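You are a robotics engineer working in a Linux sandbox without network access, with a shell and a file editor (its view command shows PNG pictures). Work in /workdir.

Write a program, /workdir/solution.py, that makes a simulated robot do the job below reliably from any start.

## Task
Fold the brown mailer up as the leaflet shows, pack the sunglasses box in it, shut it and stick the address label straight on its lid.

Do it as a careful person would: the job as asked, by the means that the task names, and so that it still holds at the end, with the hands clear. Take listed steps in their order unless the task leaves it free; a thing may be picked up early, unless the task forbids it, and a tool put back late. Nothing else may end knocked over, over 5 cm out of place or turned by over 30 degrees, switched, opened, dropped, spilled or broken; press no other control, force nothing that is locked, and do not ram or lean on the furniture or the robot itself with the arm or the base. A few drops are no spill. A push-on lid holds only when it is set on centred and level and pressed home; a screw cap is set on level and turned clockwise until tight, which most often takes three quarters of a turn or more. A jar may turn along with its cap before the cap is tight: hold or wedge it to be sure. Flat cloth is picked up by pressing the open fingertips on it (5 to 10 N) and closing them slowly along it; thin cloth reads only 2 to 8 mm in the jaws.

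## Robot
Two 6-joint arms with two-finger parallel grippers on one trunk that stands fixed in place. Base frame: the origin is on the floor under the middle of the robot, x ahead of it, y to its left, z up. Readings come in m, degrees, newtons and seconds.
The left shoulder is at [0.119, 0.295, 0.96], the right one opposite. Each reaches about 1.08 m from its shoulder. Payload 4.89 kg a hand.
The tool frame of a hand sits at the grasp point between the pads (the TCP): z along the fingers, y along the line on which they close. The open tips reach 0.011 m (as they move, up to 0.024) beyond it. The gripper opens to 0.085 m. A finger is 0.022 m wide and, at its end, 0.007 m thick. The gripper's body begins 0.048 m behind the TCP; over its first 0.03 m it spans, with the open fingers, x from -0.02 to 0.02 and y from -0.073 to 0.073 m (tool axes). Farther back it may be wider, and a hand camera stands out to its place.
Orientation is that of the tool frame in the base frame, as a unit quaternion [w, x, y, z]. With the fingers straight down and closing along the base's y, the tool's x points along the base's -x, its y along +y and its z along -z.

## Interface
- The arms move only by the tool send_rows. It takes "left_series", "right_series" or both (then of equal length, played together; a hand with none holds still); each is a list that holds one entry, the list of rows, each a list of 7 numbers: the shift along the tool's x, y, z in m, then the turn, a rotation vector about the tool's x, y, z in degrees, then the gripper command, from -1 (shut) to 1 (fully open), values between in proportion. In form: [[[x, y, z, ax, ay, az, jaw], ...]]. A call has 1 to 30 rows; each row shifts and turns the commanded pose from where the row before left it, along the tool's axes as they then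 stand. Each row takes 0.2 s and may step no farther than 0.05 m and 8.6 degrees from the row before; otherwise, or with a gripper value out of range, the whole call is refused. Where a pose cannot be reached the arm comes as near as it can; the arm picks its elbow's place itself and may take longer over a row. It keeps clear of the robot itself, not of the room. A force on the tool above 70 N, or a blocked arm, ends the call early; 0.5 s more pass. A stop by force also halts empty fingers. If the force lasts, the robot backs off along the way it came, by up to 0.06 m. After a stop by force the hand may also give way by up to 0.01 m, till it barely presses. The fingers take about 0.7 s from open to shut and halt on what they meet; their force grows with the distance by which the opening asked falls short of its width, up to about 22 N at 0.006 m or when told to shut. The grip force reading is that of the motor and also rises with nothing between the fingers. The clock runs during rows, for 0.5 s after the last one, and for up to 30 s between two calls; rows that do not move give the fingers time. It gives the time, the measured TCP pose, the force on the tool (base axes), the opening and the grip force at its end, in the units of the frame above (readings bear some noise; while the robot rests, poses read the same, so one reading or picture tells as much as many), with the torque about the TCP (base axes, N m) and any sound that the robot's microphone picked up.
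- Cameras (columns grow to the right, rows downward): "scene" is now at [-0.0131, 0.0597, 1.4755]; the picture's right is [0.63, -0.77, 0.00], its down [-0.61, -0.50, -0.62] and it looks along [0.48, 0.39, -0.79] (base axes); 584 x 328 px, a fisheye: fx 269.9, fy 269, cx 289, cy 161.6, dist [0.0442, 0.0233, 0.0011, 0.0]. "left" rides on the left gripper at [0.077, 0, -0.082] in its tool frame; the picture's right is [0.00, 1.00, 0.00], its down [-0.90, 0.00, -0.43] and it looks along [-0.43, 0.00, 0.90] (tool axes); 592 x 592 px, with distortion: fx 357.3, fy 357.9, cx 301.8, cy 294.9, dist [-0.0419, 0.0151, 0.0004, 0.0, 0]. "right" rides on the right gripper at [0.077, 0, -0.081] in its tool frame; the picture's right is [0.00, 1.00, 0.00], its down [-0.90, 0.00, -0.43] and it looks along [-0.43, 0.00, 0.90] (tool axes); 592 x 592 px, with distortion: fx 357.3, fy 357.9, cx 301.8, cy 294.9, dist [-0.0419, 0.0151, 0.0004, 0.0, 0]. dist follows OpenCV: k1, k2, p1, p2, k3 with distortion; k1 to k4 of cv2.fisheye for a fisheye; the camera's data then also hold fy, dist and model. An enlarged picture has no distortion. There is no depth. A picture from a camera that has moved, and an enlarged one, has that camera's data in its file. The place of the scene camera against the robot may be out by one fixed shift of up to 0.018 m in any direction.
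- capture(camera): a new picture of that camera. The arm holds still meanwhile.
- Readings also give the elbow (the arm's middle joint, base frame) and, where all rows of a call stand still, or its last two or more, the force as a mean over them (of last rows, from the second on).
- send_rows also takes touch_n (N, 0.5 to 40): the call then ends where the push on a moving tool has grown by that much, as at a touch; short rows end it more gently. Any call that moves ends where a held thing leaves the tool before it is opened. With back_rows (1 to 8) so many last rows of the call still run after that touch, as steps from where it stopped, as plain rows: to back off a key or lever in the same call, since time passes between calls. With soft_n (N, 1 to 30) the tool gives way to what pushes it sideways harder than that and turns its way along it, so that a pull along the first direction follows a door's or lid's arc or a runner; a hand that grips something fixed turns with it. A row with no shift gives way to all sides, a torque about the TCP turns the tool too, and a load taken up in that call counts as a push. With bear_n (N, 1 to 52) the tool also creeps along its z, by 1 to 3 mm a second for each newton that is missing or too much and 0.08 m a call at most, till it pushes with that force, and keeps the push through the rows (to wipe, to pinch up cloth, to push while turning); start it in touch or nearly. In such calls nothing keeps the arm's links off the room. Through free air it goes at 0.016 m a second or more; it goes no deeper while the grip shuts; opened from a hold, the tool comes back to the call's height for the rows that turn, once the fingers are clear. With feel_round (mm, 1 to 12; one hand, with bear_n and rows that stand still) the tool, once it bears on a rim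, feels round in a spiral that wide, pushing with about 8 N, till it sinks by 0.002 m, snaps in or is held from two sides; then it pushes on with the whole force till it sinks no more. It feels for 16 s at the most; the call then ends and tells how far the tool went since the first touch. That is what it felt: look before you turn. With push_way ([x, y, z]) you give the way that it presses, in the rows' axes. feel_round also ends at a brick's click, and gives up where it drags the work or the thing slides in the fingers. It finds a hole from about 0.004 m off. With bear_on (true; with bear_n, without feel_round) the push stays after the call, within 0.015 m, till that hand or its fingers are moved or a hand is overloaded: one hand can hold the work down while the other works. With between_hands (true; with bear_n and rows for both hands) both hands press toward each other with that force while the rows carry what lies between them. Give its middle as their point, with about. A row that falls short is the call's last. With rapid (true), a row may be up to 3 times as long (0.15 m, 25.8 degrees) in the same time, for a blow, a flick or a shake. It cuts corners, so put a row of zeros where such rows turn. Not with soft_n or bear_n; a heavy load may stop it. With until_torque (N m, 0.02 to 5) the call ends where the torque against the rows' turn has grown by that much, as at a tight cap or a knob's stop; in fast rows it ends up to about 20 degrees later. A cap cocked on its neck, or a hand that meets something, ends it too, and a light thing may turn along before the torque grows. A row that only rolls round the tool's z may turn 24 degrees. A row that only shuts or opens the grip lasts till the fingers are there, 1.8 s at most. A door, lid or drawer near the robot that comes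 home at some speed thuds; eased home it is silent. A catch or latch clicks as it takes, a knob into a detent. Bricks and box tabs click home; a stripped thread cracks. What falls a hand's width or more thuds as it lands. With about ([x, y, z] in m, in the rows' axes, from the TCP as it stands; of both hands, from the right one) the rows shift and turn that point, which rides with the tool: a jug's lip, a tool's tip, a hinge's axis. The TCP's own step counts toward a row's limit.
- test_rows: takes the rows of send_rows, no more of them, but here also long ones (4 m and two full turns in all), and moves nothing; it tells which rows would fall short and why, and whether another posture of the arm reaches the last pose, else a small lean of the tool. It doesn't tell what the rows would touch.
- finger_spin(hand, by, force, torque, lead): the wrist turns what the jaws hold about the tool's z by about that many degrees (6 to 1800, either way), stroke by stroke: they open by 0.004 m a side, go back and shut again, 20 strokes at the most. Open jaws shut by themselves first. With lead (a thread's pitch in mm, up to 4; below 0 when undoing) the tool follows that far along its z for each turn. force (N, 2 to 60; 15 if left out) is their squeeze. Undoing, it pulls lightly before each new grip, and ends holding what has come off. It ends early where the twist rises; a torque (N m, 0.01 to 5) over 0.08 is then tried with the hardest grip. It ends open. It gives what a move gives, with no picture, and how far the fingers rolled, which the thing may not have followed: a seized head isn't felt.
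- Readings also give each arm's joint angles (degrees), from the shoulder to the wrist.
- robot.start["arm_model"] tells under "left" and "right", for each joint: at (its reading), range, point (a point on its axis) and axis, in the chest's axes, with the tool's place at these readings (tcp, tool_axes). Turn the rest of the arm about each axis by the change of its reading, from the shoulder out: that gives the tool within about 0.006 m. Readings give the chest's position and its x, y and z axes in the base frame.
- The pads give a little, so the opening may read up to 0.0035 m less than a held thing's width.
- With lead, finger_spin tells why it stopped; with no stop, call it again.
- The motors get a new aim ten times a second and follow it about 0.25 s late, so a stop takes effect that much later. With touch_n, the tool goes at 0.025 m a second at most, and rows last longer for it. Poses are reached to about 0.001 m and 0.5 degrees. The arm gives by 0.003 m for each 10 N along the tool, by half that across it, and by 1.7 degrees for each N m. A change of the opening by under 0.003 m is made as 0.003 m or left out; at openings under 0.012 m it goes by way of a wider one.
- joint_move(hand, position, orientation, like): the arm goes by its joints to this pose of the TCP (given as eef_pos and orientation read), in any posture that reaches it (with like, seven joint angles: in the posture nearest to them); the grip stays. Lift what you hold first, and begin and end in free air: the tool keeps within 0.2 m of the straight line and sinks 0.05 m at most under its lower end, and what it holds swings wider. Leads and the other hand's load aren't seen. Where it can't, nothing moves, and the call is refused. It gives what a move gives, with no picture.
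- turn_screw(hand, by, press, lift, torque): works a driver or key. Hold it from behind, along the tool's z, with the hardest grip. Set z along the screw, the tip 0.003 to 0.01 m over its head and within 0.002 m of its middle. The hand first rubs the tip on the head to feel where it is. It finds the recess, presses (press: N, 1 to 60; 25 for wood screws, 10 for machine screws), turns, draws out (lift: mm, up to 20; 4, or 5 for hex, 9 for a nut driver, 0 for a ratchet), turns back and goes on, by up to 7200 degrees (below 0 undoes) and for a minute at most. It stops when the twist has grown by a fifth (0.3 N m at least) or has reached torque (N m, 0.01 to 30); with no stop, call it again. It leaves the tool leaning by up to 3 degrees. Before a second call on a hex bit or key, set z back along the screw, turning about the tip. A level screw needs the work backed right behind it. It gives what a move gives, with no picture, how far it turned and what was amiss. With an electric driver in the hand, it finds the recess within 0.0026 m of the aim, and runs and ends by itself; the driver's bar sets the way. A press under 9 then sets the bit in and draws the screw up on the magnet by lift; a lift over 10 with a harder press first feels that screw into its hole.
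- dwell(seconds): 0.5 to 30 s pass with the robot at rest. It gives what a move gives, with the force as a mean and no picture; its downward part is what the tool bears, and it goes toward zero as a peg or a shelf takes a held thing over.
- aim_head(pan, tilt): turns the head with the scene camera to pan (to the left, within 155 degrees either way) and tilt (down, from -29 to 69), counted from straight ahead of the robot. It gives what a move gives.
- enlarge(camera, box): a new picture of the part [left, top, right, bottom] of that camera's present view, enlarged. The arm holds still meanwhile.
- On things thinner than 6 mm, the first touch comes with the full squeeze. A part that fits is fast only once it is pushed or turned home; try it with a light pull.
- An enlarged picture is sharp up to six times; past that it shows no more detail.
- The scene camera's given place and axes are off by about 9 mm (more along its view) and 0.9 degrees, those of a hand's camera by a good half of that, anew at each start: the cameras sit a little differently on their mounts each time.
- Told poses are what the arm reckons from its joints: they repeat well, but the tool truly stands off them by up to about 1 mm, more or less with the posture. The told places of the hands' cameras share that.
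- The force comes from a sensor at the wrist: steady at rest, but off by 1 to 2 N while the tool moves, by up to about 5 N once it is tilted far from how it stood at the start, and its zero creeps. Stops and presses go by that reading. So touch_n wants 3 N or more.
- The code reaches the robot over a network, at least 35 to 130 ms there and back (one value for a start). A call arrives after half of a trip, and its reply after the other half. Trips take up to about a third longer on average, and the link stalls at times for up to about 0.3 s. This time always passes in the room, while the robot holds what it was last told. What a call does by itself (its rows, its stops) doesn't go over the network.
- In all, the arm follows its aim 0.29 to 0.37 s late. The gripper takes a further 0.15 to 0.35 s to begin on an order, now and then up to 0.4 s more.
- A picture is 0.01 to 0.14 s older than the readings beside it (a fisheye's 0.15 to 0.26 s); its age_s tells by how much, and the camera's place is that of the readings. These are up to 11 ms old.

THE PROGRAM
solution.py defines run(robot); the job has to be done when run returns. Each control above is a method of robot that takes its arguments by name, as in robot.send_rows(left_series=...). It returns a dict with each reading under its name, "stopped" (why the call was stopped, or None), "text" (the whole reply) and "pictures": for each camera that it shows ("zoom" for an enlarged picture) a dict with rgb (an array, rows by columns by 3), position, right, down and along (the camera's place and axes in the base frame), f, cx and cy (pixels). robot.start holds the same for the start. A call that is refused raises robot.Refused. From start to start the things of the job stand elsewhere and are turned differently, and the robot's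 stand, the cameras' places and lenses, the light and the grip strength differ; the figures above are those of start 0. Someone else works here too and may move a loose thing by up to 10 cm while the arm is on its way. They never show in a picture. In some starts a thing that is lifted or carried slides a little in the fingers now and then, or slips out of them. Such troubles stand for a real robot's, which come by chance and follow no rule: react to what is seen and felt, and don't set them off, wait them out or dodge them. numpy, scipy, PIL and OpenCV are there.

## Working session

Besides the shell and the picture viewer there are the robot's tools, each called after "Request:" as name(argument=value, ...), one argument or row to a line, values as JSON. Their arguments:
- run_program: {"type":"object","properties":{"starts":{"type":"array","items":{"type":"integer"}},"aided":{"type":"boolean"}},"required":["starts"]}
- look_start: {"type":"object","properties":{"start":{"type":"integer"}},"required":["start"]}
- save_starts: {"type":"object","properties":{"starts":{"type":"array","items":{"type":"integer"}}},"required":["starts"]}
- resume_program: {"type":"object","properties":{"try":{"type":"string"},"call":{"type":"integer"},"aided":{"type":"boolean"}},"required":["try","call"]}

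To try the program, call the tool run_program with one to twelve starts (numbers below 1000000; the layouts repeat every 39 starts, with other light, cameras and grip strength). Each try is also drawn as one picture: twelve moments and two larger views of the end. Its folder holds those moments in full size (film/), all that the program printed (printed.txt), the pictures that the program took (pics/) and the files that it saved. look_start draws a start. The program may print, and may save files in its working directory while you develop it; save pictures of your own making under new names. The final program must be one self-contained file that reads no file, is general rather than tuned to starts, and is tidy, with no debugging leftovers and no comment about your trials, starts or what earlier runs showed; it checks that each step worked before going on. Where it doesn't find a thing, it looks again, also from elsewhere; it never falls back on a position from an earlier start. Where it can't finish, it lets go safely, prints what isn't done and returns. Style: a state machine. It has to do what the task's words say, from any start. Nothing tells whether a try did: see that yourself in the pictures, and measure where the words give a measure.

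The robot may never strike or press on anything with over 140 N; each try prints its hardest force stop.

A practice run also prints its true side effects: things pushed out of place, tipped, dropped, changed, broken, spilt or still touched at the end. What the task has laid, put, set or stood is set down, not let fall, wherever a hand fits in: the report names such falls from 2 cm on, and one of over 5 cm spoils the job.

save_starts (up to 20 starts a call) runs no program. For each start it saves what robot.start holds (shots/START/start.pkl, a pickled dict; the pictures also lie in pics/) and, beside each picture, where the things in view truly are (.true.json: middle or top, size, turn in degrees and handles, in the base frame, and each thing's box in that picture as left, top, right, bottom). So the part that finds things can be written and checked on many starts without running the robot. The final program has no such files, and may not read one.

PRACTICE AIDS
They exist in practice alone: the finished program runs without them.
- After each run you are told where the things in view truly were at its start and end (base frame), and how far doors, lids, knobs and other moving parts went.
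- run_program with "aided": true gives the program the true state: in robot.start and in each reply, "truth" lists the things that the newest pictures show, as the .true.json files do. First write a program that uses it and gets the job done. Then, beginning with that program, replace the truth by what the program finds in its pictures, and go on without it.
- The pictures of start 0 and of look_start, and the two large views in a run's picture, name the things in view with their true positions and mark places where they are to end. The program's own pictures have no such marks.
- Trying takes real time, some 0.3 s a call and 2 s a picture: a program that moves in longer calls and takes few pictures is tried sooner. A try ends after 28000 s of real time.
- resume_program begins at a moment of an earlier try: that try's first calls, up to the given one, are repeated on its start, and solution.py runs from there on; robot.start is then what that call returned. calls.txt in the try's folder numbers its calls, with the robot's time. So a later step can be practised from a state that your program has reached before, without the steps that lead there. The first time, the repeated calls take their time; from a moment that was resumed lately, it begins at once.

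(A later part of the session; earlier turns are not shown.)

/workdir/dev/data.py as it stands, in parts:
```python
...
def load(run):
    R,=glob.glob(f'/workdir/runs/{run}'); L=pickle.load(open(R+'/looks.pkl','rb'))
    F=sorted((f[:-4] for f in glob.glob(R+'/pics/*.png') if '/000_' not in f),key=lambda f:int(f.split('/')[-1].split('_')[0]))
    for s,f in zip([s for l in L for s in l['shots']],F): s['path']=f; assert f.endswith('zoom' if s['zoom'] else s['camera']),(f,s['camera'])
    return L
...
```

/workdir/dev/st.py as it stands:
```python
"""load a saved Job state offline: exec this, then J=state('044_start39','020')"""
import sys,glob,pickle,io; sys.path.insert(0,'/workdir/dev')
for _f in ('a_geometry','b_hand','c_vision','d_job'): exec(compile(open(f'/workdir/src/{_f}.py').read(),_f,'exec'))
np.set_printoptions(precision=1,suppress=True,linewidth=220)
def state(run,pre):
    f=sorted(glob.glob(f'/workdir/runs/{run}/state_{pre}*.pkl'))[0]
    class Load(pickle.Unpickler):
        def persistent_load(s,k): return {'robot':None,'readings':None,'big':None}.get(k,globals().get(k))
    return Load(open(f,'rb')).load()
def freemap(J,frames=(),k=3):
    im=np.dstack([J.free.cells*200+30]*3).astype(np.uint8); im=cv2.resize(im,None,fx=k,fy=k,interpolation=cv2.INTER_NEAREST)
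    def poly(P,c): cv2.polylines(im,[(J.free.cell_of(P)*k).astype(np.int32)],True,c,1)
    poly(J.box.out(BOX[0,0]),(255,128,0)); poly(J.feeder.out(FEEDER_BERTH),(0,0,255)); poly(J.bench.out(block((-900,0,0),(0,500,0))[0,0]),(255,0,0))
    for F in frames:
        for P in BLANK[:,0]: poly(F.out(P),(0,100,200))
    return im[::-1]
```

```bash
cd /workdir && sed -n 330,420p src/d_job.py && sed -n 925,997p src/d_job.py && ls runs/077_start55017/pics | head -60 | tr '\n' ' '
```

```text
    def over_blank(self, spot, pose):
        """Bring the near hand over a spot; tell whether the blank is still where it was."""
        hand, before = self.near, self.mailer
        hand.lead_with()
        over = spot + wristward(pose) * self.height()
        self.hover(hand, hand.above(self.height()), (over, pose, 0), anywhere=True)
        return before.offset(self.mailer)[0] < 15

    def slide_blank(self, place, raised):
        """Drag the blank under a fingertip, which slips on it by about a sixth of the way."""
        hand, spot = self.near, np.array([0, 20 if raised else 35, CARD])
        pose = attitude(270, 23, 270 + 38 * hand.side) if raised else attitude(hand.pose[0] - self.mailer.yaw)
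        if self.over_blank(spot, pose):
            way = at_height(self.mailer.into(place), 0)
            way /= np.ceil(length(way) / LONGEST_SLIDE)
            hand.land(spot, pose, height=65 if raised else 25)
            hand.press(15)
            hand.press(15, (hand.tip + way * (1.2 + 4 / length(way)),), step=8)
            hand.withdraw()
            self.place_mailer(self.mailer.moved(*way[:2]))

    def turn_blank(self, turn, raised):
        """Push the tuck flap sideways or, once that is off the table, the right side flap."""
        hand, way = self.near, np.sign(turn)
        if raised:
            spot, aside, pivot = np.array([215, -way * 65, 0.5]), -way * 15 * V, np.array([-45, 20, 0])
            camera, lean = 0, 0
        else:
            spot, aside, pivot = np.array([way * 94, 256, 2.0]), way * 15 * U, BLANK_PIVOT
            camera, lean = hand.easiest(turn / 2, turn / 2 + 180) - turn / 2, 15
        if self.over_blank(spot + aside, attitude(camera, lean, 270)):
            hand.fly((spot + aside + UP * 12,))
            swing = [(pivot + turned(UP * angle) @ (spot - pivot), attitude(camera + angle, lean, 270 + angle))
                     for angle in arc(0, turn, step=3)]
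            hand.move((spot + aside,), *swing, step=8)
            clear = swing[-1][0] + turned(UP * turn) @ aside / 2
            hand.fly((clear,), (clear + UP * 150,))
            self.place_mailer(self.mailer.swung(pivot, turn))

    # -- front and back walls

    def lift_back(self):
        """Tip the blank over the table's edge, get a finger under the tuck flap and break the back crease."""
        hand, helper, side = self.near, self.far, self.near.side
        outward = 90 - 55 * side
        pose, way = attitude(outward + 180, 49 - 3 * side, outward), heading(outward)
        helper_pose, seesaw = attitude(270, 25, 270 - 45 * side), np.array([-25 * side, -85, CARD])

        def lifting(*angles):
            return raising(np.array([80 * side, 59, CARD / 2]), V, 217, 20, arc(*angles, step=6), pose)

        under = at_height(lifting(9, 9)[0][0] - way * 4, 11)
        hand.lead_with()
        helper.lead_with()
        hand.fly(hand.above(150), (under + way * 30 + UP * 120, pose, 0))
        self.hover(helper, (seesaw + wristward(helper_pose) * 150, helper_pose, 0))
        hand.fly((under + way * 30 + UP * 120,), (under + way * 40,))
        helper.fly((seesaw + UP * 15,))
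        self.look()
        helper.move((seesaw - UP * 13,), step=4, wait=0.4)
        hand.move((under,), step=12)
        helper.move((seesaw + UP * 7,), step=2)
        helper.fly((seesaw + UP * 30,))
        helper.pin(np.array([0, 25, CARD]), helper_pose, height=35)
        hand.move(*lifting(9, 68), step=15, wait=0.4)
        hand.fly(*lifting(68, 18), step=25)
        hand.fly((hand.tip + way * 40,))
        helper.withdraw(100)
        self.folds['back'] = 24
        self.look('back')
        if self.folds['back'] < RAISED:
            raise Trouble('the back wall did not come up')
        return 'raise_back'

    def raise_back(self):
        """Fold the back wall far over, so that it springs back to upright."""
        hand, helper, side = self.near, self.far, self.near.side
        crease = np.array([30 * side, 59, CARD / 2])

        def pose(angle):
            return attitude(270, np.interp(angle, (30, 70), (20, 14)), np.interp(angle, (60, 120), (90, 90 - 50 * side)))

        def by_tuck(*angles):
            return raising(crease, V, 237, 22, arc(*angles, step=6), pose)

        def by_wall(radius, *angles):
            return pushing(crease, V, UP, radius, arc(*angles), pose)

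        self.hold_down(helper, np.array([-203 * side, 0, CARD]), attitude(270, 16, 270 - 48 * side))
        start = min(self.folds['back'] - 12, 70)
        place, first_pose = by_tuck(start, start)[0]
        hand.withdraw(130)
        self.load = None
        return 'rub_label'

    def rub_label(self):
        """Press the label on all over and check how it lies."""
        hand = self.near
        hand.lead_with()
        self.hover(hand, (LABEL_PLACE + UP * 110, attitude(hand.easiest(90, 270)), 0), anywhere=True)
        for u, v in ((0, 0), (0, 1), (1, 1), (1, 0), (1, -1), (0, -1), (-1, -1), (-1, 0), (-1, 1)):
            spot = LABEL_PLACE + np.array([u, v, 0]) * LABEL_SIZE / 3
            hand.fly(hand.above(spot[2] + 10), (spot + UP * 10,), (spot + UP * 5,))
            hand.press(10)
        hand.fly(hand.above(100), (LABEL_PLACE + (0, -60, 220), None, FULL_GAP))
        self.look()
        _, axes = self.eyes.posed('label', 'pale', LABEL, self.mailer.out(LABEL_PLACE), self.mailer.axes,
                                  (8, 8, 1, 0.5, 0.5, 6))
        print(f'The label lies {abs(bearing(axes[:, 0] @ self.mailer.axes)):.1f} degrees from straight.')
        return 'done'


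# ---------------------------------------------------------------- planning the blank's way

def edge_points(polygons):
    return np.unique(np.linspace(polygons, np.roll(polygons, 1, axis=1), 6).reshape(-1, 3), axis=0)


BLANK_PIVOT = -52 * V
WORK_AREA = block((-650, 0, 0), (0, 430, 0))
FEEDER_BERTH = block((-75, -55, 0), (75, 100, 0))[0, 0]
PUSHING_HAND = edge_points(block((90, 236, 0), (124, 276, 0))[0])
BLANK_POINTS = edge_points(BLANK[:, 0])


def next_move(blank, goal, free, box, feeder, shoulder):
    """The first of the fewest turns and slides that lead the blank past the other things: (turn, place to slide to)."""
    error, bench, step = wrap(goal.yaw - blank.yaw), free.bench, 12
    if abs(error) < SQUARE_ENOUGH:
        return 0, goal.centre
    blank_room, hand_room = (free.room(box.out(BOX[0, 0]), feeder.out(corners)) for corners in (FEEDER[0, 0], FEEDER_BERTH))
    size = np.array([28, 30])
    cells = np.indices(size).reshape(2, -1).T
    here = np.clip((bench.into(blank.out(BLANK_PIVOT))[:2] - (-620, -40)) // step, 0, size - 1).astype(int)
    shifts = (cells - here) * step @ bench.axes.T[:2]
    between = [(cells[:, None] * (4 - part) + cells * part + 2) // 4 @ (size[1], 1) for part in (1, 2, 3, 4)]
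    slides = 1 + np.linalg.norm(shifts[:, None] - shifts, axis=-1) / 300

    def crowding(room, points):
        """For each shift, a cost that grows as the shifted points come near something."""
        column, row = np.moveaxis(free.cell_of(points + shifts[:, None]), -1, 0)
        return np.maximum(0, 1 - map_coordinates(room, [row, column], order=1, mode='nearest').min(axis=1) / 10) ** 2

    turns = np.linspace(0, error, int(np.ceil(abs(error) / 5)) + 1)
    frames = [blank.swung(BLANK_PIVOT, turn) for turn in turns]
    tipping = np.array([bench.into(frame.out(V * 55) + shifts)[:, 1] < 70 for frame in frames])
    risks = 99 * tipping + [crowding(blank_room, frame.out(BLANK_POINTS)) * 0.6 for frame in frames]
    remaining = np.empty_like(risks)
    remaining[-1] = np.linalg.norm(frames[-1].centre + shifts - goal.centre, axis=1) / 300
    for now in range(len(turns) - 2, -1, -1):
        hand = frames[now].out(PUSHING_HAND * (np.sign(error), 1, 1))
        too_far = np.linalg.norm((hand.mean(axis=0) + shifts - shoulder)[:, :2], axis=1) > 890
        by_turn = np.maximum.accumulate(risks[now + 1:now + 8]) + remaining[now + 1:now + 8]
        turning = 1 + 3 * crowding(hand_room, hand) + 99 * too_far + by_turn.min(axis=0)
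        sliding = slides + np.max([risks[now][place] for place in between], axis=0) + turning
        remaining[now] = np.minimum(turning, sliding.min(axis=1))
    here = here @ (size[1], 1)
    if turning[here] <= sliding[here].min():
        return turns[1 + by_turn[:, here].argmin()], None
    return 0, blank.centre + shifts[sliding[here].argmin()]


def run(robot):
    Job(robot).work()
000_left.json 000_left.png 000_right.json 000_right.png 000_scene.json 000_scene.png 002_scene.json 002_scene.png 004_scene.json 004_scene.png 008_zoom.json 008_zoom.png 009_zoom.json 009_zoom.png 011_zoom.json 011_zoom.png 012_zoom.json 012_zoom.png 015_zoom.json 015_zoom.png 016_zoom.json 016_zoom.png 017_zoom.json 017_zoom.png 019_zoom.json 019_zoom.png 020_zoom.json 020_zoom.png 021_zoom.json 021_zoom.png 025_zoom.json 025_zoom.png 026_zoom.json 026_zoom.png 027_zoom.json 027_zoom.png 035_zoom.json 035_zoom.png 036_zoom.json 036_zoom.png 037_zoom.json 037_zoom.png 040_zoom.json 040_zoom.png 041_zoom.json 041_zoom.png 042_zoom.json 042_zoom.png 047_zoom.json 047_zoom.png 048_zoom.json 048_zoom.png 049_zoom.json 049_zoom.png 056_zoom.json 056_zoom.png 057_zoom.json 057_zoom.png 058_zoom.json 058_zoom.png 
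```

```bash
cd /workdir && cat dev/probe.py && cat dev/mont.py
```

```text
import numpy as np
from scipy.spatial.transform import Rotation
def run(robot):
    T = {}
    for r in (robot.start, robot.capture(camera='scene'), robot.capture(camera='left'), robot.capture(camera='right')):
        for t in r.get('truth', []): T[t['name']] = t
    m = T['brown mailer']; R = Rotation.from_euler('z', m['yaw'], degrees=True).as_matrix(); c = np.array(m['centre'])
    out = ['mailer %s %s' % (c, m['yaw']), ' '.join('%s=%.0f' % (k[13:], t['now']) for k, t in T.items() if 'now' in t)]
    s = robot.start
    for h in ('left', 'right'):
        w, x, y, z = s[h + '_orientation']; A = R.T @ Rotation.from_quat([x, y, z, w]).as_matrix()
        gap = s[h + '_gripper_width'] * 1000; p = (np.array(s[h + '_eef_pos']) - c) @ R * 1000 + A[:, 2] * (np.sqrt(57.2 ** 2 - (gap / 2 - 5.5) ** 2) - 32.6)
        out.append('%s tips %s %s gap %.1f F %s' % (h, (p + A[:, 1] * gap / 2).round(1), (p - A[:, 1] * gap / 2).round(1), gap, (np.array(s[h + '_ft_force']) @ R).round(0)))
    print('\n'.join(out)); print(s['text'][:300])
"""python dev/mont.py RUN n n ... : montage of pics/NNN_zoom.png -> /tmp/m.png"""
import sys,cv2,numpy as np
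o=dict(x.split('=') for x in sys.argv[2:] if '=' in x); S=int(o.get('size',400)); C=int(o.get('cols',3))
t=[]
for n in [x for x in sys.argv[2:] if '=' not in x]:
    im=cv2.imread(f'/workdir/runs/{sys.argv[1]}/pics/{int(n):03d}_zoom.png'); k=S/max(im.shape[:2]); im=cv2.resize(im,None,fx=k,fy=k,interpolation=cv2.INTER_AREA)
    c=np.zeros((S,S,3),np.uint8); c[:im.shape[0],:im.shape[1]]=im[:S,:S]; cv2.putText(c,n,(4,16),0,.6,(0,255,255),2); t.append(c)
while len(t)%C: t.append(t[0]*0)
cv2.imwrite('/tmp/m.png',np.vstack([np.hstack(t[i:i+C]) for i in range(0,len(t),C)]))
```

```bash
cd /workdir && python dev/mont.py 077_start55017 25 26 27 35 36 37 40 41 42 47 48 49 size=420 cols=3 && for n in 25 26 27 35 36 37 40 41 42 47 48 49; do python -c "
import json;j=json.load(open('runs/077_start55017/pics/%03d_zoom.json'%$n));print($n,{k:(v if not isinstance(v,list) else [round(x,2) for x in v]) for k,v in j.items() if k in('camera','position','along','of')})"; done
```

```text
25 {'position': [0.57, 0.36, 0.98], 'along': [0.42, -0.1, -0.9]}
26 {'position': [0.27, -0.07, 1.19], 'along': [0.47, 0.78, -0.42]}
27 {'position': [0.01, 0.04, 1.49], 'along': [0.63, 0.29, -0.72]}
35 {'position': [0.43, 0.38, 0.99], 'along': [0.42, -0.11, -0.9]}
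36 {'position': [0.27, -0.07, 1.19], 'along': [0.47, 0.78, -0.42]}
37 {'position': [0.01, 0.04, 1.49], 'along': [0.63, 0.29, -0.72]}
40 {'position': [0.44, 0.59, 0.97], 'along': [0.48, 0.0, -0.88]}
41 {'position': [0.27, -0.07, 1.19], 'along': [0.47, 0.78, -0.42]}
42 {'position': [0.01, 0.04, 1.49], 'along': [0.63, 0.29, -0.72]}
47 {'position': [0.56, 0.61, 0.99], 'along': [0.47, -0.14, -0.87]}
48 {'position': [0.27, -0.07, 1.19], 'along': [0.47, 0.78, -0.42]}
49 {'position': [0.01, 0.04, 1.49], 'along': [0.63, 0.29, -0.72]}
```

View /tmp/m.png

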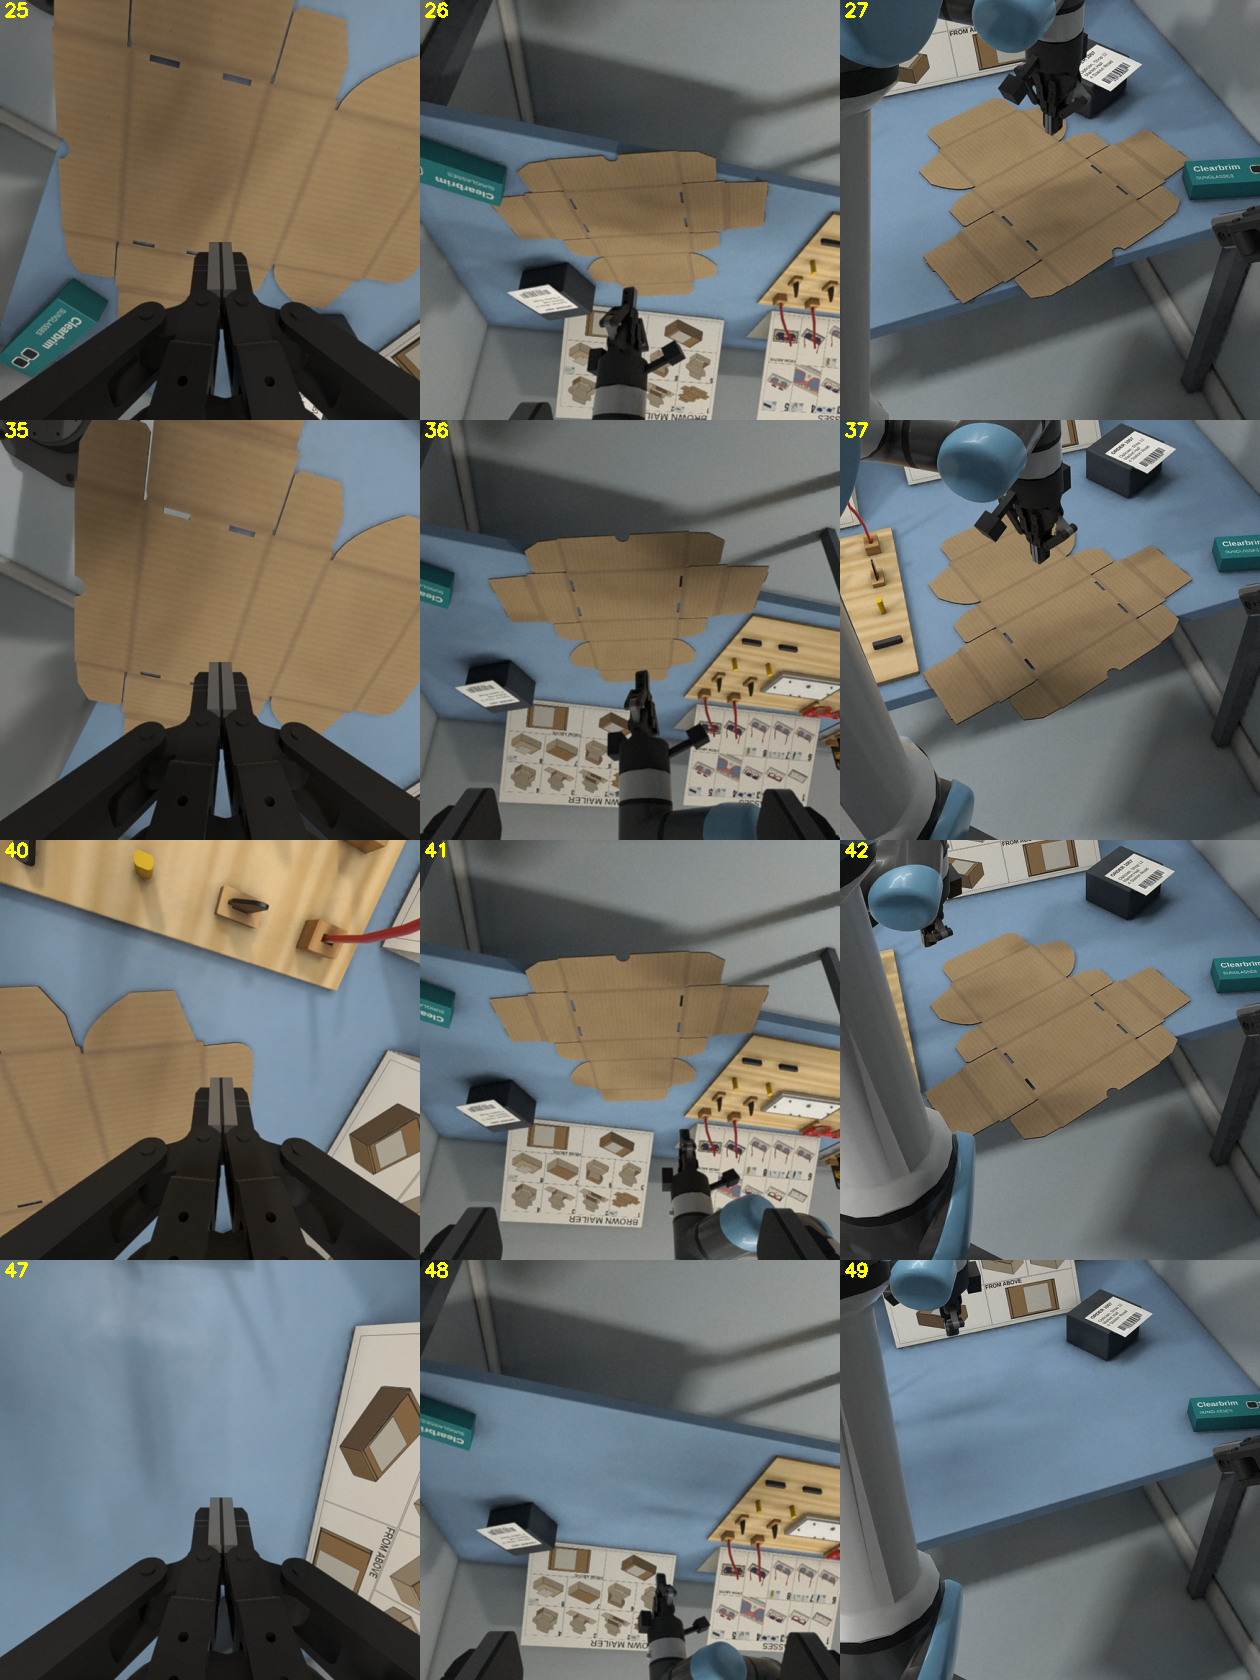

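```bash
cd /workdir
cp dev/probe.py solution.py; sed -n 1,184p src/a_geometry.py
```

```text
"""Fold the mailer, pack the sunglasses box in it, shut it and stick the label on its lid.

Lengths are in mm and angles in degrees.  Places are given in frames that lie on the table top.
In the mailer's frame u runs to its right, v toward its lid and z up, from the middle of its floor.
"""
import re
from collections import Counter, namedtuple

import cv2
import numpy as np
from scipy.linalg import block_diag
from scipy.ndimage import distance_transform_edt, map_coordinates
from scipy.spatial.transform import Rotation

TABLE_HEIGHT = 740.0
U, V, UP = np.eye(3)
SIDES = (-1, 1)


class Trouble(Exception):
    """A step did not go as it should."""


class Lost(Trouble):
    """A thing does not show in the pictures."""


# ---------------------------------------------------------------- geometry

def sind(angle):
    return np.sin(np.radians(angle))


def cosd(angle):
    return np.cos(np.radians(angle))


def wrap(angle, period=360):
    return (angle + period / 2) % period - period / 2


def heading(angle):
    return np.array([cosd(angle), sind(angle), 0.0])


def bearing(vector):
    return np.degrees(np.arctan2(vector[1], vector[0]))


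def length(vector):
    return float(np.linalg.norm(vector))


def turned(vector):
    """The rotation matrix of a rotation vector."""
    return Rotation.from_rotvec(vector, degrees=True).as_matrix()


def arc(*angles, step=8):
    """Angles that run from each of the given ones to the next."""
    return np.concatenate([np.linspace(a, b, int(abs(b - a) / step) + 2) for a, b in zip(angles, angles[1:])])


def at_height(point, z):
    return np.array([point[0], point[1], z])


class Frame:
    """A place and a turn on the table top."""

    def __init__(self, centre, yaw):
        self.centre = at_height(centre, TABLE_HEIGHT)
        self.yaw = float(yaw)
        self.axes = turned(UP * yaw)

    def out(self, points):
        return self.centre + np.asarray(points, float) @ self.axes.T

    def into(self, points):
        return (np.asarray(points, float) - self.centre) @ self.axes

    def moved(self, x=0.0, y=0.0, turn=0.0):
        return Frame(self.out((x, y, 0)), self.yaw + turn)

    def swung(self, pivot, turn):
        return self.moved(*(pivot - turned(UP * turn) @ pivot)[:2], turn)

    def offset(self, other):
        """How far the other frame lies off, and by how much it is turned."""
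        return length(other.centre - self.centre), abs(wrap(other.yaw - self.yaw))


def attitude(camera, lean=0.0, toward=0.0):
    """A tool that points down, its camera toward one bearing and its wrist leaning toward another."""
    return np.array([camera, lean * cosd(toward), lean * sind(toward)])


def sided(side, camera, lean, toward):
    """An attitude as given for the mailer's left side, mirrored for its right."""
    return attitude(camera, lean, toward) if side < 0 else attitude(180 - camera, lean, 180 - toward)


def tool_axes(pose):
    return turned([-pose[2], pose[1], 0]) @ turned(UP * pose[0]) @ np.diag([1.0, -1.0, -1.0])


def attitude_of(axes, camera_near):
    wrist = -axes[:, 2]
    level = length(wrist[:2])
    lean = np.degrees(np.arctan2(level, wrist[2])) * wrist[:2] / max(level, 1e-9)
    camera = bearing(turned([lean[1], -lean[0], 0]) @ axes[:, 0])
    return np.array([camera_near + wrap(camera - camera_near), *lean])


def wristward(pose):
    return -tool_axes(pose)[:, 2]


# ---------------------------------------------------------------- the things

def both_ways(outline, flip):
    """An outline together with its mirror image."""
    return list(outline) + [(u * flip[0], v * flip[1]) for u, v in outline[::-1]]


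def mailer_panels():
    """For each panel: the one it hangs on, a point and the axis of its crease, and its flat outline."""
    across, along = (-1, 1), (1, -1)
    panels = {
        'floor': (None, None, None, both_ways([(98.7, -59.6), (98.7, 59.6)], across)),
        'front': ('floor', -59.6 * V, -U, both_ways([(94.5, -122), (94.5, -59.6)], across)),
        'back': ('floor', 59.6 * V, U, both_ways([(94.5, 59.6), (94.5, 122)], across)),
        'lid': ('back', 122 * V, U, both_ways([(86.3, 122), (86.3, 236.2)], across)),
        'tuck': ('lid', 236.2 * V, U, both_ways([(82.4, 236.2), (82.4, 275), (76.4, 288.3), (62.4, 294.1)], across)),
    }
    ear = [(94.5, 63.3), (150, 63.3), (150, 104.8), (123, 119.2), (94.5, 119.2)]
    wing = [(86.3, 124.8), (90, 124.8), (112.4, 135.2), (127.6, 152), (140.7, 175), (140.7, 212.8), (86.3, 230.6)]
    for side in SIDES:
        for name, parent, crease, outline in (
                ('front ear', 'front', 94.5, [(u, -v) for u, v in ear]),
                ('back ear', 'back', 94.5, ear),
                ('outer', 'floor', 98.7, both_ways([(98.7, 61), (162.6, 61)], along)),
                ('top', ('outer', side), 162.6, both_ways([(162.6, 56.4), (169.6, 56.4)], along)),
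                ('inner', ('top', side), 169.6, both_ways([(169.6, 55.4), (230.1, 54)], along)),
                ('wing', 'lid', 86.3, wing)):
            panels[name, side] = (parent, side * crease * U, -side * V, [(side * u, v) for u, v in outline])
    return panels


PANELS = mailer_panels()
CREASES = list(PANELS)[1:]
CARD = 3.0
WALL_TOP = 66.0
BOX_SIZE = np.array([155.0, 54.0, 36.0])
LABEL_SIZE = 100.0
LABEL_CREASE = np.array([0.0, -LABEL_SIZE / 6, 75.0])


def mailer_plates(folds):
    """The under and upper face of each panel, eight corners each, with the creases at these angles."""
    placed, plates = {}, []
    for name, (parent, point, axis, outline) in PANELS.items():
        axes, shift = placed.get(parent, (np.eye(3), np.zeros(3)))
        if folds.get(name):
            crease, fold = point + UP * CARD / 3, turned(axis * folds[name])
            axes, shift = axes @ fold, shift + axes @ (crease - fold @ crease)
        placed[name] = axes, shift
        corners = outline + outline[-1:] * (8 - len(outline))
        plates.append(np.array([[(u, v, z) for u, v in corners] for z in (0, CARD)]) @ axes.T + shift)
    return np.array(plates)


def block(low, high):
    """A block between two corners, in the form of the mailer's plates."""
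    corners = [(low[0], low[1]), (high[0], low[1]), (high[0], high[1]), (low[0], high[1])]
    return np.array([[[(x, y, z) for x, y in corners] for z in (low[2], high[2])]], float)


BOX = block(BOX_SIZE * (-0.5, -0.5, 0), BOX_SIZE * (0.5, 0.5, 1))
LABEL = block((-LABEL_SIZE / 2, -LABEL_SIZE / 2, -0.2), (LABEL_SIZE / 2, LABEL_SIZE / 2, 0.2))
FEEDER = block((-57, -20, 0), (57, 86, 74))
TABLE = block((-2000, 0, -29), (0, 2000, 0))
BLANK = mailer_plates({})
```

Request:
resume_program(
  try="077_start55017",
  call=44,
  aided=true,
)

```text
start 55017: the program ran to its end; ended at 65 s after 3 calls; force stops 0; side effects: po mailer on the floor; picture: runs/078_start55017/film.png
truly, at the start (base frame, m): brown mailer middle [0.634, 0.308, 0.741], turned -26.0 degrees; sunglasses box middle [0.79, 0.082, 0.758], turned -60.0 degrees; brown mailer inside top [0.635, 0.312, 0.743], turned -26.0 degrees; address label middle [0.907, 0.358, 0.815], turned -13.0 degrees; brown mailer left wall top middle [0.486, 0.381, 0.741], turned to 0.0 degrees (shut 90.0, open 0.0); brown mailer left inner wall middle [0.455, 0.396, 0.741], turned to 0.0 degrees (shut 90.0, open 0.0); brown mailer left outer wall middle [0.517, 0.366, 0.741], turned to -0.0 degrees (shut 90.0, open 0.0); brown mailer right front ear middle [0.703, 0.174, 0.741], turned to -0.0 degrees (shut 90.0, open 0.0); brown mailer left back ear middle [0.565, 0.442, 0.741], turned to 0.0 degrees (shut 90.0, open 0.0); brown mailer front wall middle [0.593, 0.227, 0.741], turned to 0.0 degrees (shut 90.0, open 0.0); brown mailer left front ear middle [0.485, 0.282, 0.741], turned to -0.0 degrees (shut 90.0, open 0.0); brown mailer left lid wing middle [0.615, 0.518, 0.741], turned to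 0.0 degrees (shut 90.0, open 0.0); brown mailer back wall middle [0.674, 0.389, 0.741], turned to -0.0 degrees (shut 90.0, open 0.0); brow pad middle [0.354, 0.556, 0.754], turned -45.0 degrees; ear grip middle [0.403, 0.605, 0.764], turned -45.0 degrees; side shield middle [0.455, 0.657, 0.772], turned -45.0 degrees
truly, at the end (base frame, m): sunglasses box middle [0.79, 0.082, 0.758], turned -60.0 degrees; address label middle [0.907, 0.358, 0.815], turned -13.0 degrees; left sport temple middle [0.507, 0.717, 0.816], turned -45.0 degrees; side shield middle [0.455, 0.657, 0.772], turned -45.0 degrees; ear grip middle [0.403, 0.605, 0.764], turned -45.0 degrees; right sport temple middle [0.454, 0.77, 0.816], turned -45.0 degrees; side shield middle [0.394, 0.718, 0.772], turned -45.0 degrees; mailer leaflet middle [0.91, 0.693, 0.873], turned -45.0 degrees; brow pad middle [0.354, 0.556, 0.754], turned -45.0 degrees; ear grip middle [0.342, 0.666, 0.764], turned -45.0 degrees; label feeder middle [0.915, 0.39, 0.777], turned -13.0 degrees; brow pad middle [0.293, 0.617, 0.754], turned -45.0 degrees
truly, parts that move: brown mailer left wall top turns from 90 (shut) to 0 (open) degrees: 0 at the start, 0 to 0 on the way, 0 at the end; brown mailer left inner wall turns from 90 (shut) to 0 (open) degrees: 0 at the start, 0 to 0 on the way, 0 at the end; brown mailer left outer wall turns from 90 (shut) to 0 (open) degrees: -0 at the start, -0 to -0 on the way, 0 at the end; brown mailer right front ear turns from 90 (shut) to 0 (open) degrees: -0 at the start, -0 to -0 on the way, 0 at the end; brown mailer left back ear turns from 90 (shut) to 0 (open) degrees: 0 at the start, 0 to 0 on the way, 0 at the end; brown mailer front wall turns from 90 (shut) to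 0 (open) degrees: 0 at the start, 0 to 0 on the way, 0 at the end; brown mailer left front ear turns from 90 (shut) to 0 (open) degrees: -0 at the start, -0 to -0 on the way, 0 at the end; brown mailer left lid wing turns from 90 (shut) to 0 (open) degrees: 0 at the start, 0 to 0 on the way, 0 at the end
mailer [ 0.161 -0.246  0.038] -138.0

left tips [-894.9 -289.6  903.4] [-881.4 -289.   899.7] gap 14.0 F [-0. -0. -1.]
right tips [-303.1 -133.7 1126.5] [-327.8  -52.  1126.4] gap 85.3 F [-0. -1.  1.]
time: 64.1
left_eef_pos: [0.623, 0.5587, 0.9633]
left_orientation: [0.048, 0.38, 0.916, 0.121]
left_ft_force: [-0.1, 0.2, -0.6]
left_ft_torque: [-0.03, -0.02, -0.03]
left_gripper_width: 0.014
left_finger_force: 0.1
left_joint angles: [-24.9, 10.8, 0.0, 110.7, 135.4, 95.3, -70.6]
left_elbow: [0.135,
```

Request:
resume_program(
  try="077_start55017",
  call=37,
  aided=true,
)

```text
start 55017: the program ran to its end; ended at 53 s after 3 calls; force stops 0; side effects: none; picture: runs/079_start55017/film.png
truly, at the start (base frame, m): brown mailer middle [0.634, 0.308, 0.741], turned -26.0 degrees; sunglasses box middle [0.79, 0.082, 0.758], turned -60.0 degrees; brown mailer inside top [0.635, 0.312, 0.743], turned -26.0 degrees; address label middle [0.907, 0.358, 0.815], turned -13.0 degrees; brown mailer left wall top middle [0.486, 0.381, 0.741], turned to 0.0 degrees (shut 90.0, open 0.0); brown mailer left inner wall middle [0.455, 0.396, 0.741], turned to 0.0 degrees (shut 90.0, open 0.0); brown mailer left outer wall middle [0.517, 0.366, 0.741], turned to -0.0 degrees (shut 90.0, open 0.0); brown mailer right front ear middle [0.703, 0.174, 0.741], turned to -0.0 degrees (shut 90.0, open 0.0); brown mailer left back ear middle [0.565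, 0.442, 0.741], turned to 0.0 degrees (shut 90.0, open 0.0); brown mailer front wall middle [0.593, 0.227, 0.741], turned to 0.0 degrees (shut 90.0, open 0.0); brown mailer left front ear middle [0.485, 0.282, 0.741], turned to -0.0 degrees (shut 90.0, open 0.0); brown mailer left lid wing middle [0.615, 0.518, 0.741], turned to 0.0 degrees (shut 90.0, open 0.0); brown mailer back wall middle [0.674, 0.389, 0.741], turned to -0.0 degrees (shut 90.0, open 0.0); brow pad middle [0.354, 0.556, 0.754], turned -45.0 degrees; ear grip middle [0.403, 0.605, 0.764], turned -45.0 degrees; side shield middle [0.455, 0.657, 0.772], turned -45.0 degrees
truly, at the end (base frame, m): brown mailer middle [0.514, 0.326, 0.742], turned -28.0 degrees; sunglasses box middle [0.79, 0.082, 0.758], turned -60.0 degrees; brown mailer inside top [0.515, 0.33, 0.743], turned -28.0 degrees; address label middle [0.907, 0.358, 0.815], turned -13.0 degrees; brown mailer left lid wing middle [0.5, 0.537, 0.742], turned to 0.0 degrees (shut 90.0, open 0.0); side shield middle [0.455, 0.657, 0.772], turned -45.0 degrees; brown mailer tuck flap middle [0.637, 0.56, 0.741], turned to 0.0 degrees (shut 90.0, open 0.0); left sport temple middle [0.507, 0.717, 0.816], turned -45.0 degrees; ear grip middle [0.403, 0.605, 0.764], turned -45.0 degrees; brown mailer lid middle [0.597, 0.485, 0.742], turned to -0.0 degrees (shut 90.0, open 0.0); brown mailer left back ear middle [0.448, 0.461, 0.742], turned to 0.0 degrees (shut 90.0, open 0.0); side shield middle [0.394, 0.718, 0.772], turned -45.0 degrees; brow pad middle [0.354, 0.556, 0.754], turned -45.0 degrees; right sport temple middle [0.454, 0.77, 0.816], turned -45.0 degrees; brown mailer back wall middle [0.556, 0.406, 0.742], turned to 0.0 degrees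 (shut 90.0, open 0.0); ear grip middle [0.342, 0.666, 0.764], turned -45.0 degrees
truly, parts that move: brown mailer left wall top turns from 90 (shut) to 0 (open) degrees: 0 at the start, 0 to 0 on the way, 0 at the end; brown mailer left inner wall turns from 90 (shut) to 0 (open) degrees: 0 at the start, 0 to 0 on the way, 0 at the end; brown mailer left outer wall turns from 90 (shut) to 0 (open) degrees: -0 at the start, -0 to -0 on the way, 0 at the end; brown mailer right front ear turns from 90 (shut) to 0 (open) degrees: -0 at the start, -0 to -0 on the way, 0 at the end; brown mailer left back ear turns from 90 (shut) to 0 (open) degrees: 0 at the start, 0 to 0 on the way, 0 at the end; brown mailer front wall turns from 90 (shut) to 0 (open) degrees: 0 at the start, 0 to 0 on the way, 0 at the end; brown mailer left front ear turns from 90 (shut) to 0 (open) degrees: -0 at the start, -0 to -0 on the way, 0 at the end; brown mailer left lid wing turns from 90 (shut) to 0 (open) degrees: 0 at the start, 0 to 0 on the way, 0 at the end
mailer [0.514 0.326 0.742] -28.0
left lid wing=0 tuck flap=0 lid=-0 left back ear=0 back wall=0 right lid wing=0 left outer wall=0 left wall top=0 left inner wall=0 right back ear=0
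left tips [-111.9  254.8    9.2] [-111.9  254.8    9.2] gap 0.0 F [-0.  0. -0.]
right tips [ -65.1 -340.2  422.6] [  20.1 -344.9  422.5] gap 85.3 F [-1.  1.  1.]
time: 52.4
left_eef_pos: [0.5321, 0.598, 0.7748]
left_orientation: [0.027, 0.239, 0.963, 0.124]
left_ft_force: [0.2, 0.4, -0.1]
left_ft_torque: [-0.07, 0.03, -0.02]
left_gripper_width: 0.0
left_finger_force: 34.4
left_joint angles: [-32.3, 25.4, 0.0, 130.2, 168.1, 97.6, -61.0]
left_elbow: [0.218, 0.
```

Request:
resume_program(
  try="077_start55017",
  call=38,
  aided=true,
)

```text
start 55017: the program ran to its end; ended at 58 s after 3 calls; force stops 0; side effects: po mailer flap is still touched; picture: runs/080_start55017/film.png
truly, at the start (base frame, m): brown mailer middle [0.634, 0.308, 0.741], turned -26.0 degrees; sunglasses box middle [0.79, 0.082, 0.758], turned -60.0 degrees; brown mailer inside top [0.635, 0.312, 0.743], turned -26.0 degrees; address label middle [0.907, 0.358, 0.815], turned -13.0 degrees; brown mailer left wall top middle [0.486, 0.381, 0.741], turned to 0.0 degrees (shut 90.0, open 0.0); brown mailer left inner wall middle [0.455, 0.396, 0.741], turned to 0.0 degrees (shut 90.0, open 0.0); brown mailer left outer wall middle [0.517, 0.366, 0.741], turned to -0.0 degrees (shut 90.0, open 0.0); brown mailer right front ear middle [0.703, 0.174, 0.741], turned to -0.0 degrees (shut 90.0, open 0.0); brown mailer left back ear middle [0.565, 0.442, 0.741], turned to 0.0 degrees (shut 90.0, open 0.0); brown mailer front wall middle [0.593, 0.227, 0.741], turned to 0.0 degrees (shut 90.0, open 0.0); brown mailer left front ear middle [0.485, 0.282, 0.741], turned to -0.0 degrees (shut 90.0, open 0.0); brown mailer left lid wing middle [0.615, 0.518, 0.741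], turned to 0.0 degrees (shut 90.0, open 0.0); brown mailer back wall middle [0.674, 0.389, 0.741], turned to -0.0 degrees (shut 90.0, open 0.0); brow pad middle [0.354, 0.556, 0.754], turned -45.0 degrees; ear grip middle [0.403, 0.605, 0.764], turned -45.0 degrees; side shield middle [0.455, 0.657, 0.772], turned -45.0 degrees
truly, at the end (base frame, m): brown mailer middle [0.528, 0.316, 0.742], turned -44.0 degrees; sunglasses box middle [0.79, 0.082, 0.758], turned -60.0 degrees; brown mailer inside top [0.531, 0.319, 0.743], turned -44.0 degrees; address label middle [0.907, 0.358, 0.815], turned -13.0 degrees; brown mailer left lid wing middle [0.574, 0.522, 0.742], turned to 0.0 degrees (shut 90.0, open 0.0); brown mailer tuck flap middle [0.713, 0.506, 0.742], turned to 0.0 degrees (shut 90.0, open 0.0); brown mailer lid middle [0.653, 0.445, 0.741], turned to 0.0 degrees (shut 90.0, open 0.0); brown mailer left back ear middle [0.503, 0.464, 0.742], turned to 0.0 degrees (shut 90.0, open 0.0); brown mailer back wall middle [0.592, 0.381, 0.742], turned to -0.0 degrees (shut 90.0, open 0.0); side shield middle [0.455, 0.657, 0.772], turned -45.0 degrees; left sport temple middle [0.507, 0.717, 0.816], turned -45.0 degrees; brown mailer right lid wing middle [0.733, 0.369, 0.742], turned to 0.0 degrees (shut 90.0, open 0.0); ear grip middle [0.403, 0.605, 0.764], turned -45.0 degrees; brown mailer left outer wall middle [0.435, 0.406, 0.742], turned to 0.0 degrees (shut 90.0, open 0.0); brown mailer left wall top middle [0.41, 0.431, 0.742], turned to 0.0 degrees (shut 90.0, open 0.0); brown mailer right back ear middle [0.678, 0.296, 0.742], turned to 0.0 degrees (shut 90.0, open 0.0)
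truly, parts that move: brown mailer left wall top turns from 90 (shut) to 0 (open) degrees: 0 at the start, 0 to 0 on the way, 0 at the end; brown mailer left inner wall turns from 90 (shut) to 0 (open) degrees: 0 at the start, 0 to 0 on the way, 0 at the end; brown mailer left outer wall turns from 90 (shut) to 0 (open) degrees: -0 at the start, -0 to -0 on the way, 0 at the end; brown mailer right front ear turns from 90 (shut) to 0 (open) degrees: -0 at the start, -0 to -0 on the way, -0 at the end; brown mailer left back ear turns from 90 (shut) to 0 (open) degrees: 0 at the start, 0 to 0 on the way, 0 at the end; brown mailer front wall turns from 90 (shut) to 0 (open) degrees: 0 at the start, 0 to 0 on the way, 0 at the end; brown mailer left front ear turns from 90 (shut) to 0 (open) degrees: -0 at the start, -0 to -0 on the way, -0 at the end; brown mailer left lid wing turns from 90 (shut) to 0 (open) degrees: 0 at the start, 0 to 0 on the way, 0 at the end
mailer [0.528 0.316 0.742] -44.0
left lid wing=0 tuck flap=0 lid=0 left back ear=0 back wall=-0 right lid wing=0 left outer wall=0 left wall top=0 right back ear=0
left tips [-92.7 256.5  -0.9] [-92.7 256.5  -0.9] gap 0.0 F [-3. -0.  3.]
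right tips [  14.2 -347.7  422.6] [  97.3 -328.7  422.5] gap 85.3 F [-1.  1.  1.]
time: 57.5
left_eef_pos: [0.6352, 0.5604, 0.7646]
left_orientation: [0.046, 0.38, 0.916, 0.12]
left_ft_force: [-2.0, 1.8, 2.8]
left_ft_torque: [-0.14, -0.02, -0.06]
left_gripper_width: 0.0
left_finger_force: 34.4
left_joint angles: [-24.5, 33.3, 0.0, 117.0, 164.1, 95.5, -70.2]
left_elbow: [0.275, 0.
```

```bash
cd /workdir && cat dev/plan.py | head -80
```

```text
exec(open('/workdir/dev/st.py').read())
import time; from layouts import layout
J=state('044_start39','020'); B=J.bench; o=np.array([747,-166]); rng=np.random.default_rng(0)
cells=J.free.cells.copy(); cells[:190,110:222]=True
J.free.cells=cells; goal=B.moved(*OVERHANG_PLACE)
for s in range(39):
    l=layout(s); fr=lambda p:B.moved(*(p[:2]-o),p[2])
    M,X,F=fr(l['M']),fr(l['B']),fr(l['L']); sh=B.out((*(l['bases'][l['fam']=='B']-o),0))
    left=B.into(X.out(BOX[0,0])).min(0)[0]
    if left<BLANK_ROOM-5: X=Frame(X.centre+B.axes@U*(BLANK_ROOM+12-left),X.yaw)
    out=[]; t0=time.time(); oth=[X.out(BOX[0,0]),F.out(FEEDER[0,0])]
    taken=(~cells).astype(np.uint8)
    for c in oth: cv2.fillPoly(taken,[J.free.cell_of(c).astype(np.int32)],1)
    room=(distance_transform_edt(1-taken)-distance_transform_edt(taken))*4
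    cl=lambda P:map_coordinates(room,J.free.cell_of(P).T[::-1],order=1,mode='nearest').min()
    c0=cl(M.out(BLANK_POINTS)); worst=wh=99
    for i in range(25):
        d,t=M.offset(goal)
        if d<6 and t<3: break
        t,p=next_move(M,goal,J.free,X,F,sh)
        if t:
            wh=min(wh,cl(M.out(PUSHING_HAND*(np.sign(t),1,1)))); worst=min(worst,*[cl(M.swung(BLANK_PIVOT,a).out(BLANK_POINTS)) for a in arc(0,t,step=3)[1:]])
            M=M.swung(BLANK_PIVOT,t*rng.normal(.97,.04)).moved(*rng.normal(0,abs(t)/8,2)); out.append('%.0f'%t)
        else:
            w=p-M.centre; worst=min(worst,*[cl(M.out(BLANK_POINTS)+w*k) for k in (.25,.5,.75,1)]); M=Frame(p+np.r_[rng.normal(0,1+length(w)/30,2),0],M.yaw+rng.normal(0,.7)); out.append('(%.0f,%.0f)'%tuple(B.into(p)[:2]))
    if len(out)>3 or worst<0: print(s,len(out),'c0 %.0f worst %.0f hand %.0f'%(c0,worst,wh),' '.join(out),'%.1fs'%(time.time()-t0))
```

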